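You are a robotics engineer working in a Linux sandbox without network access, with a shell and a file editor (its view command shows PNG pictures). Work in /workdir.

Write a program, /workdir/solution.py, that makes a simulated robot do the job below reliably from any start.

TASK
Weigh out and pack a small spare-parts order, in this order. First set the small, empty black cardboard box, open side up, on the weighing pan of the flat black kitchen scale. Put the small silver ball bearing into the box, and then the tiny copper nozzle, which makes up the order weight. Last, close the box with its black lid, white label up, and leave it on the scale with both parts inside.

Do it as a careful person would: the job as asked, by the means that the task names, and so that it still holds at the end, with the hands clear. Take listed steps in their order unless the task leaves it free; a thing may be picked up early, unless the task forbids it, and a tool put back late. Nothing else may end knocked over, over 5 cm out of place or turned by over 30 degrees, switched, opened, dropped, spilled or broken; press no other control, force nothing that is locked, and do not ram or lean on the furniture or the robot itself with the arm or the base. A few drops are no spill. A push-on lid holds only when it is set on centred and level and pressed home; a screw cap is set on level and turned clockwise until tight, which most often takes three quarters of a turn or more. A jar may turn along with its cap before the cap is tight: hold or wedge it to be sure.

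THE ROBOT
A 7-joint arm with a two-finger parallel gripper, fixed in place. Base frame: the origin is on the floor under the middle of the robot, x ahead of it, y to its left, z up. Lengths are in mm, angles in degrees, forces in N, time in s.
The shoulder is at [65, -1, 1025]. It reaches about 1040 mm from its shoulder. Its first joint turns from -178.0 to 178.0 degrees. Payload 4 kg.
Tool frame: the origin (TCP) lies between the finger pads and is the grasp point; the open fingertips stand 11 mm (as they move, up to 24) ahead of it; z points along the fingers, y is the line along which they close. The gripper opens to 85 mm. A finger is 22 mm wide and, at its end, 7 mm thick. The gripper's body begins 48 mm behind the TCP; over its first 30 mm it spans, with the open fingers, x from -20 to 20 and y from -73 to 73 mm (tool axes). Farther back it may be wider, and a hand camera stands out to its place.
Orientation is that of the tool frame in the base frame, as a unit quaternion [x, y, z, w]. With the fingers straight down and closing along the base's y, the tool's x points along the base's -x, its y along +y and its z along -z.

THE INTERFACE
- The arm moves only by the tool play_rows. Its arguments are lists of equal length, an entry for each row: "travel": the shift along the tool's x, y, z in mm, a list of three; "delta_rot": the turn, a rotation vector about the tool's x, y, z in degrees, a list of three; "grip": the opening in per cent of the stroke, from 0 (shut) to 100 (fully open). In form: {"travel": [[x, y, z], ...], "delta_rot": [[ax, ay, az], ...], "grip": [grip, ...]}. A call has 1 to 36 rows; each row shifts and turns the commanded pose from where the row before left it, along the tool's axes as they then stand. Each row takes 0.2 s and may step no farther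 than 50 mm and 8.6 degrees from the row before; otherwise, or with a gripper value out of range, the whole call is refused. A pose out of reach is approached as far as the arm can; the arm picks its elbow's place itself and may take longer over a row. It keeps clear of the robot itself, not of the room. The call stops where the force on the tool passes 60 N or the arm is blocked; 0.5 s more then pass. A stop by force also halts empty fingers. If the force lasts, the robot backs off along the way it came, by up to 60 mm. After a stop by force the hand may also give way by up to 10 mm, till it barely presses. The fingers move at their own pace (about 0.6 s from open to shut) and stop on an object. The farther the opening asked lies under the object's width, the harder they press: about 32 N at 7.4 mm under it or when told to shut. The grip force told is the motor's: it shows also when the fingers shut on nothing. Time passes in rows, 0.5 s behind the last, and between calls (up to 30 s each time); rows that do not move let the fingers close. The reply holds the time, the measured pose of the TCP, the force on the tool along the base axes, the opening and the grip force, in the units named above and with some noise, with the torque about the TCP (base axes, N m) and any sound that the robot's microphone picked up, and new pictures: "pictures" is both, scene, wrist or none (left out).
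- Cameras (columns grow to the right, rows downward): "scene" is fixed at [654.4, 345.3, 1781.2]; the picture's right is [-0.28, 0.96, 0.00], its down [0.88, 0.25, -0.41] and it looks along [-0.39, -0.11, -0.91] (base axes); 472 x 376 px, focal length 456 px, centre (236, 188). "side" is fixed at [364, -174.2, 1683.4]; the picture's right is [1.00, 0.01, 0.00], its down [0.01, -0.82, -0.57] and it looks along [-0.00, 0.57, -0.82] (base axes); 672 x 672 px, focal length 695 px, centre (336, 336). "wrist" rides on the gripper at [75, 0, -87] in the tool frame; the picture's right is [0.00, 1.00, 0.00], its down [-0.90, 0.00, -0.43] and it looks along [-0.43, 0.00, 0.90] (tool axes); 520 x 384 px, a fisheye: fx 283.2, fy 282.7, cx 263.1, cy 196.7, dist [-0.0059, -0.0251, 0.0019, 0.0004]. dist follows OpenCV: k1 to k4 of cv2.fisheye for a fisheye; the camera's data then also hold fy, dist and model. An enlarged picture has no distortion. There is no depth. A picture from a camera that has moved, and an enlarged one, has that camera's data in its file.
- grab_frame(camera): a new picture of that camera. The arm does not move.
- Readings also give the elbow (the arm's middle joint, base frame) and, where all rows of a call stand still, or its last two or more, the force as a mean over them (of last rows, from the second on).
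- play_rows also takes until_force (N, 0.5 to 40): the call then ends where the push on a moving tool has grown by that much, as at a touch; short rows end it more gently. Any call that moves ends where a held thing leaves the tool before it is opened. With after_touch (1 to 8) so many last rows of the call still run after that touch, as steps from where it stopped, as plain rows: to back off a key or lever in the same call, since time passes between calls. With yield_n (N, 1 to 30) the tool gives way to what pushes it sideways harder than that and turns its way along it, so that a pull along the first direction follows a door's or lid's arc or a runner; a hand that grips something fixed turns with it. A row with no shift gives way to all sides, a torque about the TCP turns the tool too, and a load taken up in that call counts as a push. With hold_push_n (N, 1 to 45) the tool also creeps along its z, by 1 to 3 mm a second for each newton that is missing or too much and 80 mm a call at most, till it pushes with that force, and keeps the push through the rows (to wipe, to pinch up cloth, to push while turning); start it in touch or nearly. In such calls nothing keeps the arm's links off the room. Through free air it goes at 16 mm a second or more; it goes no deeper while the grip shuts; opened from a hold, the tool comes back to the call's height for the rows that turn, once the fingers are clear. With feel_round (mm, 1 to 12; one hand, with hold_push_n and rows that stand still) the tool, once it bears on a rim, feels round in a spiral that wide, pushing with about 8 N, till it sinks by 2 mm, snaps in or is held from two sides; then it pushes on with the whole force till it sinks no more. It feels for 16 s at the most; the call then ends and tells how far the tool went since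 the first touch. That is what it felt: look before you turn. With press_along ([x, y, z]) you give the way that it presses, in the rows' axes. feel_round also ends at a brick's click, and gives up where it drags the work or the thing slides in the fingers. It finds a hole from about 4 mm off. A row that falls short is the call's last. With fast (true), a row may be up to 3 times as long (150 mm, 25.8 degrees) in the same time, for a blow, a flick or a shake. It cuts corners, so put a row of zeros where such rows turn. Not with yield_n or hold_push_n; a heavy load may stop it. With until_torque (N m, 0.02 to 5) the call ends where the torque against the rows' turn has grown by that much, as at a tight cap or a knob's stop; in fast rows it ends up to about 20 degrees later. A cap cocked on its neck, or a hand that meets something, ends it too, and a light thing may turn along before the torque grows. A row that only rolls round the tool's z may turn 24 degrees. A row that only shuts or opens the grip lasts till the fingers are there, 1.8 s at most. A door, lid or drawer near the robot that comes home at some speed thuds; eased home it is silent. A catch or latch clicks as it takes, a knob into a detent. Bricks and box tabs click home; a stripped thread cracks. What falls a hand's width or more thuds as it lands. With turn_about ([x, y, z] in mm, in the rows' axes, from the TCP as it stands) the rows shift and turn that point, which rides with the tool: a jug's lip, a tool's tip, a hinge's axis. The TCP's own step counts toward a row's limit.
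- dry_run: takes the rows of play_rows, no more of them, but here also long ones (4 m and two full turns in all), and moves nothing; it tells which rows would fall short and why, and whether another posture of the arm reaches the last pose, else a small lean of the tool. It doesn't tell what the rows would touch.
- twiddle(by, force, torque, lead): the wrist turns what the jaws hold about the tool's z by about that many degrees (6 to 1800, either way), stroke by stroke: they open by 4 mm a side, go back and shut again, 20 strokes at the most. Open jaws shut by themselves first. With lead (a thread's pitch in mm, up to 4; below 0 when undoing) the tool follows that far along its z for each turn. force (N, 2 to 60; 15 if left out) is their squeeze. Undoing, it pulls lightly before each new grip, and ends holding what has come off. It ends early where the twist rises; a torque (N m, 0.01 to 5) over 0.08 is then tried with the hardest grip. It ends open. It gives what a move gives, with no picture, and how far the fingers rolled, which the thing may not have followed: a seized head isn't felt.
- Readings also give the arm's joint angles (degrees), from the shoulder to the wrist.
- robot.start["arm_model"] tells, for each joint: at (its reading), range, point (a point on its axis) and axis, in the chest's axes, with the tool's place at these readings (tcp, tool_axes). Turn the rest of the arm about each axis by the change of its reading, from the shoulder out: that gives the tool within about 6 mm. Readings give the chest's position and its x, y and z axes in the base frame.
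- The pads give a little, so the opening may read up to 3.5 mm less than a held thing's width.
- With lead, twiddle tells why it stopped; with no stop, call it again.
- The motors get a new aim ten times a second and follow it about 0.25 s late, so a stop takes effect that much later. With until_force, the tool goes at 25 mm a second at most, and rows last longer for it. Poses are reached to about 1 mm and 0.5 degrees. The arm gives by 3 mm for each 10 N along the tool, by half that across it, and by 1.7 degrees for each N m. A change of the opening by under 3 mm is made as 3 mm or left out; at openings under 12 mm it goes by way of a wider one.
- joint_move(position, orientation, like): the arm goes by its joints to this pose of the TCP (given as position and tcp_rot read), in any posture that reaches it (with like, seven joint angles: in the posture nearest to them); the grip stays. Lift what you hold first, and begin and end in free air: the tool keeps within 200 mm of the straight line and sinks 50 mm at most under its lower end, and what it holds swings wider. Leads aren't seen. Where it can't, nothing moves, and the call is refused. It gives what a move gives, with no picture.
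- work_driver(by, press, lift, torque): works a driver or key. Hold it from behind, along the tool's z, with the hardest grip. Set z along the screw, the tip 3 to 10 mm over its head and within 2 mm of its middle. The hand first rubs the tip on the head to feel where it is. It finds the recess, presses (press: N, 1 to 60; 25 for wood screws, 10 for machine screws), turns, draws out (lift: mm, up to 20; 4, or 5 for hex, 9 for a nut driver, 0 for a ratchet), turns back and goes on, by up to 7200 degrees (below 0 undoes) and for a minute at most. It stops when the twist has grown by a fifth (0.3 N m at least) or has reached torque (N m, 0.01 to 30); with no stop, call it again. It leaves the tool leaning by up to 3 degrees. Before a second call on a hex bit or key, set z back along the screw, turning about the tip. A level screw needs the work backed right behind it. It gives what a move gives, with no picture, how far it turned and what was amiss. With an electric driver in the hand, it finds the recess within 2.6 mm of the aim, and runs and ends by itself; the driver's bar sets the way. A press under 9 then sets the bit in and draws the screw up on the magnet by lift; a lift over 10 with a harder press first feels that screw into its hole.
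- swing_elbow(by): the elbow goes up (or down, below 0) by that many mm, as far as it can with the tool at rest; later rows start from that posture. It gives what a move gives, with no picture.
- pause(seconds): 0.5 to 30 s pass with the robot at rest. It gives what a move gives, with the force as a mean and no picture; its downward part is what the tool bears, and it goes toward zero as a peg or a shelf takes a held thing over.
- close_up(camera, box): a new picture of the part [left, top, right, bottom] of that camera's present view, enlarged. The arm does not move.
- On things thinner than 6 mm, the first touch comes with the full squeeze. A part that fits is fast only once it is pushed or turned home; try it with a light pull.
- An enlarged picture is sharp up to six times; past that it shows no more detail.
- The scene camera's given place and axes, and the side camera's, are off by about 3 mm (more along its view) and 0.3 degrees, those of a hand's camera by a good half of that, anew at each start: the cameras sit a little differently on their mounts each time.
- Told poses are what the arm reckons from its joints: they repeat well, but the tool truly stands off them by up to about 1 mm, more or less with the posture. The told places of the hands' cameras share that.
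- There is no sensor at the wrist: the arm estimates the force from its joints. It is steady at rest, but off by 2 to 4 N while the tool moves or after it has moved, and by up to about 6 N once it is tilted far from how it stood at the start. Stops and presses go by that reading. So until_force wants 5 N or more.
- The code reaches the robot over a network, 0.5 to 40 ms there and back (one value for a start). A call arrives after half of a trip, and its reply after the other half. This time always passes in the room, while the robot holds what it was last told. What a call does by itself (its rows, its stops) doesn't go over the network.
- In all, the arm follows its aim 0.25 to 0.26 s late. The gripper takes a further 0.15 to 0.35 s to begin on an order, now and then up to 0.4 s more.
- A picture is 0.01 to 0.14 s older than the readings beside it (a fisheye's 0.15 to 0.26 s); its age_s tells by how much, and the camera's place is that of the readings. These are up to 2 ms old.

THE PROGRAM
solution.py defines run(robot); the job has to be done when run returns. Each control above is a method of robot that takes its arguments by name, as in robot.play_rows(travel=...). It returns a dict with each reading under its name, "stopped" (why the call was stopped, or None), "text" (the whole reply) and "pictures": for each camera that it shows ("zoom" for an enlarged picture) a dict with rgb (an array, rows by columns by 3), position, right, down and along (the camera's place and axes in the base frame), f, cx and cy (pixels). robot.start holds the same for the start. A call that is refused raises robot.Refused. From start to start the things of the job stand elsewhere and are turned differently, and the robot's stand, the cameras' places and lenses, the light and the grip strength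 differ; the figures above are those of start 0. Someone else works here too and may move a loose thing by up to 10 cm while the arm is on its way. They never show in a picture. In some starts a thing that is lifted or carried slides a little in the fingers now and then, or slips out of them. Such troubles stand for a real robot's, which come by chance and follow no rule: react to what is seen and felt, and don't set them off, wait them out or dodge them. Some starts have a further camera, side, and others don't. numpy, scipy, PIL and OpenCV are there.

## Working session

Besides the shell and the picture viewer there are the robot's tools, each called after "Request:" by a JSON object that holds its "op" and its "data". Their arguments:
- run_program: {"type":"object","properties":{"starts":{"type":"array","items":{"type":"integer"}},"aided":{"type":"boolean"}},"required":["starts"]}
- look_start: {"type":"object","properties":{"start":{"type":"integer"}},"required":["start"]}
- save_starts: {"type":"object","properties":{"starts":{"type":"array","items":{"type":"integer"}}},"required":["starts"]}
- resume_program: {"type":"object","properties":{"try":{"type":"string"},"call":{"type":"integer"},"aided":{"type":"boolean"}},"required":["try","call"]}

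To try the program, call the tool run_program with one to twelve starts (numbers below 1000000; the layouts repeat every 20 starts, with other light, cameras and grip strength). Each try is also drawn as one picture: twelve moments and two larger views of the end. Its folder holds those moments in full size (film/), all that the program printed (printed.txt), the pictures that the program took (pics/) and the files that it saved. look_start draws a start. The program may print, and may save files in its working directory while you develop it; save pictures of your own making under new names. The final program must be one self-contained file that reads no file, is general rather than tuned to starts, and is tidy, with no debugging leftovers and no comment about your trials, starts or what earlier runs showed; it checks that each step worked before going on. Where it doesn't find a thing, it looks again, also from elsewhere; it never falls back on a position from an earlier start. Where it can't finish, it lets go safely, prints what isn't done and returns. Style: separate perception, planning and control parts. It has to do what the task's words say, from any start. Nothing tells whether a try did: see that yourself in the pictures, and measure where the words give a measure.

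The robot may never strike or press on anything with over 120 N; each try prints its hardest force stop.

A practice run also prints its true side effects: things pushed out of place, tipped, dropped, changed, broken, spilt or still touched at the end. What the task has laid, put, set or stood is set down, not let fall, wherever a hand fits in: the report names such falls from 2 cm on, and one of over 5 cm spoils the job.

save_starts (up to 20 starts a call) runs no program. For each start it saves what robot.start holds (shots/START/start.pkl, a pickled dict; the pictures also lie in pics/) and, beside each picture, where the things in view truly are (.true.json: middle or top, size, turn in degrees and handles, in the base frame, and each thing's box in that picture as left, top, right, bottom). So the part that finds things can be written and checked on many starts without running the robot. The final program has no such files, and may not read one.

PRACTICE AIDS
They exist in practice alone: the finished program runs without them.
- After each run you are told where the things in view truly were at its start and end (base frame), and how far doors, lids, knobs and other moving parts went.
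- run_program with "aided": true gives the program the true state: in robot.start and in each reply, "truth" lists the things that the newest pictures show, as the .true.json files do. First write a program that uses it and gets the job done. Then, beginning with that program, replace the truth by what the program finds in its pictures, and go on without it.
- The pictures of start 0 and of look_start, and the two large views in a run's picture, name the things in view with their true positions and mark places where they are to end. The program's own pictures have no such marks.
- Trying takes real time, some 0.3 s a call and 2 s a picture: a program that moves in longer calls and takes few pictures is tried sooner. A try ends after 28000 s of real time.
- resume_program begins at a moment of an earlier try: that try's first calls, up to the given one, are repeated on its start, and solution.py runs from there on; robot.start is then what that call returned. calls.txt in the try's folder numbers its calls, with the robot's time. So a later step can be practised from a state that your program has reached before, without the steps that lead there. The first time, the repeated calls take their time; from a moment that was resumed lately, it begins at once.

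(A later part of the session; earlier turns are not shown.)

Request:
{"op": "run_program", "data": {"starts": [0,1,2,3,6,7,8,12,14,18], "aided": true}}

```text
start 0: the program ran to its end; ended at 115 s after 101 calls; force stops 0; side effects: none; picture: runs/008_start0/film.png
truly, at the start (base frame, mm): nozzle box middle [331.0, 342.0, 887.0], turned -33.0 degrees; kitchen scale pan top [409.0, 508.0, 898.0], turned -45.0 degrees; ball bearing middle [581.0, 100.0, 883.0], turned -64.0 degrees; copper nozzle middle [605.0, 151.0, 886.0], turned -85.0 degrees; nozzle box lid middle [536.0, 199.0, 886.0], turned 132.0 degrees; kitchen scale tare button middle [374.0, 395.0, 899.0], slid to -0.0 (shut 0.0, open 2.0); kitchen scale middle [396.0, 495.0, 889.0], turned -45.0 degrees
truly, at the end (base frame, mm): nozzle box middle [407.0, 509.0, 905.0], turned 45.0 degrees; kitchen scale pan top [409.0, 508.0, 898.0], turned -45.0 degrees; ball bearing middle [401.0, 510.0, 903.0], turned -71.0 degrees; copper nozzle middle [420.0, 519.0, 906.0], turned -75.0 degrees; nozzle box lid middle [407.0, 509.0, 908.0], turned -135.0 degrees; kitchen scale middle [396.0, 495.0, 889.0], turned -45.0 degrees; kitchen scale tare button middle [374.0, 395.0, 899.0], slid to -0.0 (shut 0.0, open 2.0); frame corner screw middle [317.0, 701.0, 902.0], turned to 0.0 degrees (shut 0.0, open 1440.0); frame corner middle [354.0, 708.0, 889.0], turned -45.0 degrees; steel parts dish middle [686.0, 495.0, 901.0], turned -45.0 degrees; orange test cube middle [665.0, 643.0, 890.0], turned 5.0 degrees; glass wash jar middle [226.0, 820.0, 925.0], turned -45.0 degrees; white test cube middle [706.0, 621.0, 890.0], turned -20.0 degrees; filament dryer dial middle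 [477.0, 873.0, 923.0], turned to 0.0 degrees (shut 0.0, open 180.0); filament dryer cord middle [649.0, 778.0, 891.0]; spares case latch middle [768.0, 301.0, 965.0], slid to 0.0 (shut 0.0, open 26.0)
truly, parts that move: kitchen scale tare button slides from 0 (shut) to 2 (open) mm: -0 at the start, -0 to -0 on the way, -0 at the end; spares case latch slides from 0 (shut) to 26 (open) mm: 0 at the start, 0 to 0 on the way, 0 at the end; spares case lid turns from 0 (shut) to 96 (open) degrees: -0 at the start, -0 to -0 on the way, -0 at the end; frame corner screw turns from 0 (shut) to 1440 (open) degrees: 0 at the start, 0 to 0 on the way, 0 at the end; filament dryer dial turns from 0 (shut) to 180 (open) degrees: 0 at the start, 0 to 0 on the way, 0 at the end

start 1: the program ran to its end; ended at 119 s after 109 calls; force stops 0; side effects: none; picture: runs/008_start1/film.png
truly, at the start (base frame, mm): nozzle box middle [477.0, 169.0, 887.0], turned -19.0 degrees; kitchen scale pan top [444.0, 473.0, 898.0], turned -45.0 degrees; ball bearing middle [622.0, 144.0, 883.0], turned -8.0 degrees; copper nozzle middle [550.0, 231.0, 886.0], turned -136.0 degrees; nozzle box lid middle [369.0, 276.0, 886.0], turned 32.0 degrees; kitchen scale tare button middle [409.0, 360.0, 899.0], slid to -0.0 (shut 0.0, open 2.0); kitchen scale middle [431.0, 460.0, 889.0], turned -45.0 degrees
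truly, at the end (base frame, mm): nozzle box middle [444.0, 475.0, 905.0], turned 44.0 degrees; kitchen scale pan top [444.0, 473.0, 898.0], turned -45.0 degrees; ball bearing middle [438.0, 476.0, 903.0], turned -8.0 degrees; copper nozzle middle [458.0, 483.0, 906.0], turned -136.0 degrees; nozzle box lid middle [444.0, 475.0, 908.0], turned 44.0 degrees; kitchen scale middle [431.0, 460.0, 889.0], turned -45.0 degrees; kitchen scale tare button middle [409.0, 360.0, 899.0], slid to -0.0 (shut 0.0, open 2.0); frame corner screw middle [352.0, 666.0, 902.0], turned to 0.0 degrees (shut 0.0, open 1440.0); frame corner middle [390.0, 673.0, 889.0], turned -45.0 degrees; steel parts dish middle [721.0, 460.0, 901.0], turned -45.0 degrees; glass wash jar middle [261.0, 785.0, 925.0], turned -45.0 degrees; spares case latch middle [803.0, 266.0, 965.0], slid to 0.0 (shut 0.0, open 26.0)
truly, parts that move: kitchen scale tare button slides from 0 (shut) to 2 (open) mm: -0 at the start, -0 to -0 on the way, -0 at the end; spares case latch slides from 0 (shut) to 26 (open) mm: 0 at the start, 0 to 0 on the way, 0 at the end; spares case lid turns from 0 (shut) to 96 (open) degrees: -0 at the start, -0 to -0 on the way, -0 at the end; frame corner screw turns from 0 (shut) to 1440 (open) degrees: 0 at the start, 0 to 0 on the way, 0 at the end; filament dryer dial turns from 0 (shut) to 180 (open) degrees: 0 at the start, 0 to 0 on the way, 0 at the end

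start 2: the program ran to its end; ended at 112 s after 101 calls; force stops 0; side effects: none; picture: runs/008_start2/film.png
truly, at the start (base frame, mm): nozzle box middle [543.0, 83.0, 887.0], turned -39.0 degrees; kitchen scale pan top [409.0, 437.0, 898.0], turned -45.0 degrees; ball bearing middle [605.0, 322.0, 883.0], turned 165.0 degrees; copper nozzle middle [245.0, 334.0, 886.0], turned -156.0 degrees; nozzle box lid middle [409.0, 164.0, 886.0], turned 74.0 degrees; kitchen scale tare button middle [374.0, 325.0, 899.0], slid to -0.0 (shut 0.0, open 2.0)
truly, at the end (base frame, mm): nozzle box middle [406.0, 439.0, 905.0], turned 46.0 degrees; kitchen scale pan top [409.0, 437.0, 898.0], turned -45.0 degrees; ball bearing middle [401.0, 439.0, 903.0], turned 164.0 degrees; copper nozzle middle [420.0, 448.0, 906.0], turned -148.0 degrees; nozzle box lid middle [406.0, 440.0, 908.0], turned 46.0 degrees; kitchen scale middle [396.0, 424.0, 889.0], turned -45.0 degrees; kitchen scale tare button middle [374.0, 325.0, 899.0], slid to -0.0 (shut 0.0, open 2.0); frame corner screw middle [317.0, 631.0, 902.0], turned to 0.0 degrees (shut 0.0, open 1440.0); frame corner middle [354.0, 637.0, 889.0], turned -45.0 degrees; steel parts dish middle [686.0, 424.0, 901.0], turned -45.0 degrees; spares case latch middle [768.0, 230.0, 965.0], slid to 0.0 (shut 0.0, open 26.0)
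truly, parts that move: kitchen scale tare button slides from 0 (shut) to 2 (open) mm: -0 at the start, -0 to -0 on the way, -0 at the end; spares case latch slides from 0 (shut) to 26 (open) mm: 0 at the start, 0 to 0 on the way, 0 at the end; spares case lid turns from 0 (shut) to 96 (open) degrees: -0 at the start, -0 to -0 on the way, -0 at the end; frame corner screw turns from 0 (shut) to 1440 (open) degrees: 0 at the start, 0 to 0 on the way, 0 at the end; printer door turns from 0 (shut) to 100 (open) degrees: 57.1 at the start, 57.1 to 57.1 on the way, 57.1 at the end

start 3: the program ran to its end; ended at 113 s after 101 calls; force stops 0; side effects: none; picture: runs/008_start3/film.png
truly, at the start (base frame, mm): nozzle box middle [486.0, 372.0, 887.0], turned 155.0 degrees; kitchen scale pan top [444.0, 543.0, 898.0], turned -45.0 degrees; ball bearing middle [515.0, 310.0, 883.0], turned -47.0 degrees; copper nozzle middle [558.0, 501.0, 886.0], turned -29.0 degrees; nozzle box lid middle [616.0, 256.0, 886.0], turned 81.0 degrees; kitchen scale tare button middle [409.0, 431.0, 899.0], slid to -0.0 (shut 0.0, open 2.0); kitchen scale middle [431.0, 531.0, 889.0], turned -45.0 degrees
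truly, at the end (base frame, mm): nozzle box middle [444.0, 544.0, 905.0], turned -135.0 degrees; kitchen scale pan top [444.0, 543.0, 898.0], turned -45.0 degrees; ball bearing middle [440.0, 546.0, 903.0], turned -49.0 degrees; copper nozzle middle [558.0, 501.0, 886.0], turned -29.0 degrees; nozzle box lid middle [445.0, 545.0, 908.0], turned 45.0 degrees; kitchen scale middle [431.0, 531.0, 889.0], turned -45.0 degrees; kitchen scale tare button middle [409.0, 431.0, 899.0], slid to -0.0 (shut 0.0, open 2.0); frame corner screw middle [352.0, 737.0, 902.0], turned to 0.0 degrees (shut 0.0, open 1440.0); frame corner middle [389.0, 744.0, 889.0], turned -45.0 degrees; steel parts dish middle [721.0, 531.0, 901.0], turned -45.0 degrees; glass wash jar middle [261.0, 856.0, 925.0], turned -45.0 degrees
truly, parts that move: kitchen scale tare button slides from 0 (shut) to 2 (open) mm: -0 at the start, -0 to -0 on the way, -0 at the end; spares case lid turns from 0 (shut) to 96 (open) degrees: -0 at the start, -0 to -0 on the way, -0 at the end; spares case latch slides from 0 (shut) to 26 (open) mm: 0 at the start, 0 to 0 on the way, 0 at the end; frame corner screw turns from 0 (shut) to 1440 (open) degrees: 0 at the start, 0 to 0 on the way, 0 at the end; filament dryer dial turns from 0 (shut) to 180 (open) degrees: 0 at the start, 0 to 0 on the way, 0 at the end

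start 6: the program ran to its end; ended at 129 s after 106 calls; force stops 0; side effects: none; picture: runs/008_start6/film.png
truly, at the start (base frame, mm): nozzle box middle [554.0, 210.0, 887.0], turned 22.0 degrees; kitchen scale pan top [409.0, 508.0, 898.0], turned -45.0 degrees; ball bearing middle [761.0, 121.0, 883.0], turned 15.0 degrees; copper nozzle middle [636.0, 207.0, 886.0], turned 133.0 degrees; nozzle box lid middle [433.0, 359.0, 886.0], turned 41.0 degrees
truly, at the end (base frame, mm): nozzle box middle [485.0, 317.0, 887.0], turned 31.0 degrees; kitchen scale pan top [408.0, 508.0, 898.0], turned -45.0 degrees; ball bearing middle [481.0, 319.0, 885.0], turned 1.0 degrees; copper nozzle middle [499.0, 327.0, 888.0], turned 127.0 degrees; nozzle box lid middle [429.0, 364.0, 886.0], turned 42.0 degrees; kitchen scale tare button middle [374.0, 395.0, 899.0], slid to -0.0 (shut 0.0, open 2.0); kitchen scale middle [396.0, 495.0, 889.0], turned -45.0 degrees; spares case latch middle [768.0, 301.0, 965.0], slid to 0.0 (shut 0.0, open 26.0); steel parts dish middle [686.0, 495.0, 901.0], turned -45.0 degrees; spares case lid middle [840.0, 314.0, 977.0], turned to -0.0 degrees (shut 0.0, open 96.0); spares case middle [838.0, 313.0, 924.0], turned -80.0 degrees; blue test cube middle [724.0, 580.0, 890.0], turned -45.0 degrees; orange test cube middle [664.0, 644.0, 890.0], turned 5.0 degrees; white test cube middle [705.0, 621.0, 890.0], turned -20.0 degrees; frame corner middle [354.0, 708.0, 889.0], turned -45.0 degrees
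truly, parts that move: kitchen scale tare button slides from 0 (shut) to 2 (open) mm: -0 at the start, -0 to -0 on the way, -0 at the end; spares case latch slides from 0 (shut) to 26 (open) mm: 0 at the start, 0 to 0 on the way, 0 at the end; spares case lid turns from 0 (shut) to 96 (open) degrees: -0 at the start, -0 to -0 on the way, -0 at the end; frame corner screw turns from 0 (shut) to 1440 (open) degrees: 0 at the start, 0 to 0 on the way, 0 at the end; filament dryer dial turns from 0 (shut) to 180 (open) degrees: 0 at the start, 0 to 0 on the way, 0 at the end; printer door turns from 0 (shut) to 100 (open) degrees: 57.1 at the start, 57.1 to 57.1 on the way, 57.1 at the end; printer menu dial turns from 0 (shut) to 240 (open) degrees: 0 at the start, 0 to 0 on the way, 0 at the end

start 7: the program ran to its end; ended at 120 s after 101 calls; force stops 0; side effects: none; picture: runs/008_start7/film.png
truly, at the start (base frame, mm): nozzle box middle [610.0, 458.0, 887.0], turned 167.0 degrees; kitchen scale pan top [444.0, 543.0, 898.0], turned -45.0 degrees; ball bearing middle [684.0, 169.0, 883.0], turned -69.0 degrees; copper nozzle middle [624.0, 335.0, 886.0], turned 78.0 degrees; nozzle box lid middle [402.0, 313.0, 886.0], turned 7.0 degrees
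truly, at the end (base frame, mm): nozzle box middle [445.0, 547.0, 905.0], turned -136.0 degrees; kitchen scale pan top [444.0, 543.0, 898.0], turned -45.0 degrees; ball bearing middle [440.0, 549.0, 903.0], turned -72.0 degrees; copper nozzle middle [625.0, 334.0, 886.0], turned 78.0 degrees; nozzle box lid middle [446.0, 548.0, 908.0], turned 44.0 degrees; kitchen scale middle [431.0, 531.0, 889.0], turned -45.0 degrees; kitchen scale tare button middle [409.0, 431.0, 899.0], slid to -0.0 (shut 0.0, open 2.0); frame corner screw middle [352.0, 737.0, 902.0], turned to 0.0 degrees (shut 0.0, open 1440.0); frame corner middle [389.0, 744.0, 889.0], turned -45.0 degrees; steel parts dish middle [721.0, 531.0, 901.0], turned -45.0 degrees; orange test cube middle [700.0, 679.0, 890.0], turned 5.0 degrees; white test cube middle [741.0, 656.0, 890.0], turned -20.0 degrees; glass wash jar middle [261.0, 856.0, 925.0], turned -45.0 degrees; blue test cube middle [759.0, 615.0, 890.0], turned -45.0 degrees; filament dryer cord middle [684.0, 813.0, 891.0]; spares case latch middle [803.0, 337.0, 965.0], slid to 0.0 (shut 0.0, open 26.0)
truly, parts that move: spares case latch slides from 0 (shut) to 26 (open) mm: 0 at the start, 0 to 0 on the way, 0 at the end; spares case lid turns from 0 (shut) to 96 (open) degrees: -0 at the start, -0 to -0 on the way, -0 at the end; kitchen scale tare button slides from 0 (shut) to 2 (open) mm: -0 at the start, -0 to -0 on the way, -0 at the end; frame corner screw turns from 0 (shut) to 1440 (open) degrees: 0 at the start, 0 to 0 on the way, 0 at the end; printer door turns from 0 (shut) to 100 (open) degrees: 57.1 at the start, 57.1 to 57.1 on the way, 57.1 at the end

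start 8: the program ran to its end; ended at 124 s after 101 calls; force stops 0; side effects: none; picture: runs/008_start8/film.png
truly, at the start (base frame, mm): nozzle box middle [497.0, 91.0, 887.0], turned -137.0 degrees; kitchen scale pan top [373.0, 472.0, 898.0], turned -45.0 degrees; ball bearing middle [542.0, 253.0, 883.0], turned 99.0 degrees; copper nozzle middle [569.0, 160.0, 886.0], turned 166.0 degrees; nozzle box lid middle [709.0, 127.0, 886.0], turned 150.0 degrees; spares case latch middle [733.0, 266.0, 965.0], slid to 0.0 (shut 0.0, open 26.0); spares case lid middle [805.0, 278.0, 977.0], turned to -0.0 degrees (shut 0.0, open 96.0); kitchen scale tare button middle [339.0, 360.0, 899.0], slid to -0.0 (shut 0.0, open 2.0); spares case middle [803.0, 278.0, 924.0], turned -80.0 degrees; steel parts dish middle [651.0, 460.0, 901.0], turned -45.0 degrees; kitchen scale middle [361.0, 460.0, 889.0], turned -45.0 degrees
truly, at the end (base frame, mm): nozzle box middle [372.0, 473.0, 905.0], turned -134.0 degrees; kitchen scale pan top [373.0, 472.0, 898.0], turned -45.0 degrees; ball bearing middle [366.0, 474.0, 903.0], turned 100.0 degrees; copper nozzle middle [386.0, 481.0, 906.0], turned 166.0 degrees; nozzle box lid middle [372.0, 473.0, 908.0], turned -134.0 degrees; kitchen scale middle [361.0, 460.0, 889.0], turned -45.0 degrees; kitchen scale tare button middle [339.0, 360.0, 899.0], slid to -0.0 (shut 0.0, open 2.0); frame corner screw middle [281.0, 666.0, 902.0], turned to 0.0 degrees (shut 0.0, open 1440.0); frame corner middle [319.0, 673.0, 889.0], turned -45.0 degrees; steel parts dish middle [651.0, 460.0, 901.0], turned -45.0 degrees; white test cube middle [670.0, 585.0, 890.0], turned -20.0 degrees; blue test cube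 middle [689.0, 544.0, 890.0], turned -45.0 degrees; spares case latch middle [733.0, 266.0, 965.0], slid to 0.0 (shut 0.0, open 26.0)
truly, parts that move: spares case latch slides from 0 (shut) to 26 (open) mm: 0 at the start, 0 to 0 on the way, 0 at the end; spares case lid turns from 0 (shut) to 96 (open) degrees: -0 at the start, -0 to -0 on the way, -0 at the end; kitchen scale tare button slides from 0 (shut) to 2 (open) mm: -0 at the start, -0 to -0 on the way, -0 at the end; frame corner screw turns from 0 (shut) to 1440 (open) degrees: 0 at the start, 0 to 0 on the way, 0 at the end; printer door turns from 0 (shut) to 100 (open) degrees: 57.1 at the start, 57.1 to 57.1 on the way, 57.1 at the end; printer menu dial turns from 0 (shut) to 240 (open) degrees: 0 at the start, 0 to 0 on the way, 0 at the end; left belt tension knob turns from 0 (shut) to 180 (open) degrees: 180 at the start, 180 to 180 on the way, 180 at the end

start 12: the program ran to its end; ended at 117 s after 101 calls; force stops 0; side effects: none; picture: runs/008_start12/film.png
truly, at the start (base frame, mm): nozzle box middle [365.0, 367.0, 887.0], turned -94.0 degrees; kitchen scale pan top [444.0, 543.0, 898.0], turned -45.0 degrees; ball bearing middle [751.0, 255.0, 883.0], turned 48.0 degrees; copper nozzle middle [542.0, 156.0, 886.0], turned 94.0 degrees; nozzle box lid middle [532.0, 224.0, 886.0], turned 47.0 degrees; kitchen scale tare button middle [409.0, 431.0, 899.0], slid to -0.0 (shut 0.0, open 2.0); kitchen scale middle [431.0, 531.0, 889.0], turned -45.0 degrees; spares case latch middle [803.0, 337.0, 965.0], slid to 0.0 (shut 0.0, open 26.0)
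truly, at the end (base frame, mm): nozzle box middle [455.0, 484.0, 905.0], turned -136.0 degrees; kitchen scale pan top [444.0, 543.0, 898.0], turned -45.0 degrees; ball bearing middle [751.0, 255.0, 883.0], turned 48.0 degrees; copper nozzle middle [470.0, 492.0, 906.0], turned 103.0 degrees; nozzle box lid middle [457.0, 482.0, 913.0], turned 44.0 degrees; kitchen scale tare button middle [409.0, 431.0, 899.0], slid to -0.0 (shut 0.0, open 2.0); kitchen scale middle [431.0, 531.0, 889.0], turned -45.0 degrees; frame corner middle [389.0, 744.0, 889.0], turned -45.0 degrees; steel parts dish middle [721.0, 531.0, 901.0], turned -45.0 degrees; orange test cube middle [700.0, 679.0, 890.0], turned 5.0 degrees; blue test cube middle [759.0, 615.0, 890.0], turned -45.0 degrees; white test cube middle [741.0, 656.0, 890.0], turned -20.0 degrees; spares case latch middle [803.0, 337.0, 965.0], slid to 0.0 (shut 0.0, open 26.0); glass wash jar middle [261.0, 856.0, 925.0], turned -45.0 degrees
truly, parts that move: kitchen scale tare button slides from 0 (shut) to 2 (open) mm: -0 at the start, -0 to -0 on the way, -0 at the end; spares case latch slides from 0 (shut) to 26 (open) mm: 0 at the start, 0 to 0 on the way, 0 at the end; spares case lid turns from 0 (shut) to 96 (open) degrees: -0 at the start, -0 to -0 on the way, -0 at the end; frame corner screw turns from 0 (shut) to 1440 (open) degrees: 0 at the start, 0 to 0 on the way, 0 at the end; filament dryer dial turns from 0 (shut) to 180 (open) degrees: 0 at the start, 0 to 0 on the way, 0 at the end

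start 14: the program ran to its end; ended at 119 s after 109 calls; force stops 0; side effects: scale was pushed out of place; picture: runs/008_start14/film.png
truly, at the start (base frame, mm): nozzle box middle [548.0, 572.0, 887.0], turned 87.0 degrees; kitchen scale pan top [409.0, 508.0, 898.0], turned -45.0 degrees; ball bearing middle [527.0, 212.0, 883.0], turned 37.0 degrees; copper nozzle middle [496.0, 275.0, 886.0], turned 168.0 degrees; nozzle box lid middle [641.0, 42.0, 886.0], turned -68.0 degrees; kitchen scale tare button middle [374.0, 395.0, 899.0], slid to -0.0 (shut 0.0, open 2.0); kitchen scale middle [396.0, 495.0, 889.0], turned -45.0 degrees; frame corner screw middle [317.0, 702.0, 902.0], turned to 0.0 degrees (shut 0.0, open 1440.0)
truly, at the end (base frame, mm): nozzle box middle [406.0, 512.0, 905.0], turned 44.0 degrees; kitchen scale pan top [365.0, 483.0, 898.0], turned -48.0 degrees; ball bearing middle [401.0, 514.0, 903.0], turned 34.0 degrees; copper nozzle middle [419.0, 521.0, 906.0], turned 162.0 degrees; nozzle box lid middle [406.0, 512.0, 908.0], turned -136.0 degrees; kitchen scale middle [351.0, 471.0, 889.0], turned -48.0 degrees; kitchen scale tare button middle [324.0, 373.0, 899.0], slid to -0.0 (shut 0.0, open 2.0); frame corner screw middle [317.0, 702.0, 902.0], turned to 0.0 degrees (shut 0.0, open 1440.0); frame corner middle [354.0, 708.0, 889.0], turned -45.0 degrees; steel parts dish middle [686.0, 495.0, 901.0], turned -45.0 degrees; orange test cube middle [664.0, 644.0, 890.0], turned 5.0 degrees; glass wash jar middle [226.0, 820.0, 925.0], turned -45.0 degrees; white test cube middle [705.0, 621.0, 890.0], turned -20.0 degrees; blue test cube middle [724.0, 580.0, 890.0], turned -45.0 degrees; filament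 dryer dial middle [476.0, 873.0, 923.0], turned to 0.0 degrees (shut 0.0, open 180.0); filament dryer cord middle [649.0, 778.0, 891.0]
truly, parts that move: kitchen scale tare button slides from 0 (shut) to 2 (open) mm: -0 at the start, -0 to -0 on the way, -0 at the end; frame corner screw turns from 0 (shut) to 1440 (open) degrees: 0 at the start, 0 to 0 on the way, 0 at the end; spares case latch slides from 0 (shut) to 26 (open) mm: 0 at the start, 0 to 0 on the way, 0 at the end; spares case lid turns from 0 (shut) to 96 (open) degrees: -0 at the start, -0 to -0 on the way, -0 at the end; filament dryer dial turns from 0 (shut) to 180 (open) degrees: 0 at the start, 0 to 0 on the way, 0 at the end

start 18: the program crashed; ended at 106 s after 93 calls; force stops 0; side effects: nozzle box lid is still touched; picture: runs/008_start18/film.png
truly, at the start (base frame, mm): nozzle box middle [569.0, 561.0, 887.0], turned -65.0 degrees; kitchen scale pan top [409.0, 508.0, 898.0], turned -45.0 degrees; ball bearing middle [644.0, 395.0, 883.0], turned 56.0 degrees; copper nozzle middle [595.0, 207.0, 886.0], turned 66.0 degrees; nozzle box lid middle [588.0, 120.0, 886.0], turned -46.0 degrees; kitchen scale tare button middle [374.0, 395.0, 899.0], slid to -0.0 (shut 0.0, open 2.0); kitchen scale middle [396.0, 495.0, 889.0], turned -45.0 degrees; spares case latch middle [768.0, 301.0, 965.0], slid to 0.0 (shut 0.0, open 26.0)
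truly, at the end (base frame, mm): nozzle box middle [521.0, 626.0, 887.0], turned -66.0 degrees; kitchen scale pan top [409.0, 508.0, 898.0], turned -45.0 degrees; ball bearing middle [644.0, 395.0, 883.0], turned 56.0 degrees; copper nozzle middle [491.0, 558.0, 883.0], turned 6.0 degrees; nozzle box lid middle [548.0, 510.0, 926.0], turned 92.0 degrees; steel parts dish middle [694.0, 517.0, 901.0], turned -66.0 degrees; kitchen scale middle [396.0, 495.0, 889.0], turned -45.0 degrees; orange test cube middle [665.0, 643.0, 890.0], turned 5.0 degrees; white test cube middle [706.0, 621.0, 890.0], turned -20.0 degrees; blue test cube middle [732.0, 585.0, 890.0], turned -31.0 degrees; kitchen scale tare button middle [374.0, 395.0, 899.0], slid to -0.0 (shut 0.0, open 2.0); filament dryer cord middle [649.0, 778.0, 891.0]; spares case latch middle [768.0, 301.0, 965.0], slid to 0.0 (shut 0.0, open 26.0); frame corner screw middle [317.0, 701.0, 902.0], turned to 0.0 degrees (shut 0.0, open 1440.0); frame corner middle [354.0, 708.0, 889.0], turned -45.0 degrees; battery charger middle [795.0, 710.0, 901.0], turned -45.0 degrees
truly, parts that move: kitchen scale tare button slides from 0 (shut) to 2 (open) mm: -0 at the start, -0 to -0 on the way, -0 at the end; spares case latch slides from 0 (shut) to 26 (open) mm: 0 at the start, 0 to 0 on the way, 0 at the end; spares case lid turns from 0 (shut) to 96 (open) degrees: -0 at the start, -0 to -0 on the way, -0 at the end; frame corner screw turns from 0 (shut) to 1440 (open) degrees: 0 at the start, 0 to 0 on the way, 0 at the end; filament dryer dial turns from 0 (shut) to 180 (open) degrees: 0 at the start, 0 to 0 on the way, 0 at the end
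Traceback (most recent call last):
  File "solution.py", line 69, in run
    try: job(a, robot)
         ~~~^^^^^^^^^^
  File "solution.py", line 160, in job
    a.follow([pose([o,o,-3], 1) for o in np.linspace(-2.5,1,5)[1:]] + [pose([1+0.8*t,1+0.8*t,-3], 1-t) for t in np.linspace(0,1,9)[1:]], until_force=6)
    ~~~~~~~~^^^^^^^^^^^^^^^^^^^^^^^^^^^^^^^^^^^^^^^^^^^^^^^^^^^^^^^^^^^^^^^^^^^^^^^^^^^^^^^^^^^^^^^^^^^^^^^^^^^^^^^^^^^^^^^^^^^^^^^^^^^^^^^^^^^^^^^^^^^
  File "solution.py", line 37, in follow
    rep = s.note(s.r.play_rows(travel=tr, delta_rot=dr, grip=[s.grip]*len(tr), **kw))
                 ~~~~~~~~~~~~~^^^^^^^^^^^^^^^^^^^^^^^^^^^^^^^^^^^^^^^^^^^^^^^^^^^^^^
Refused: row 1 steps farther than a row can; nothing moved
```

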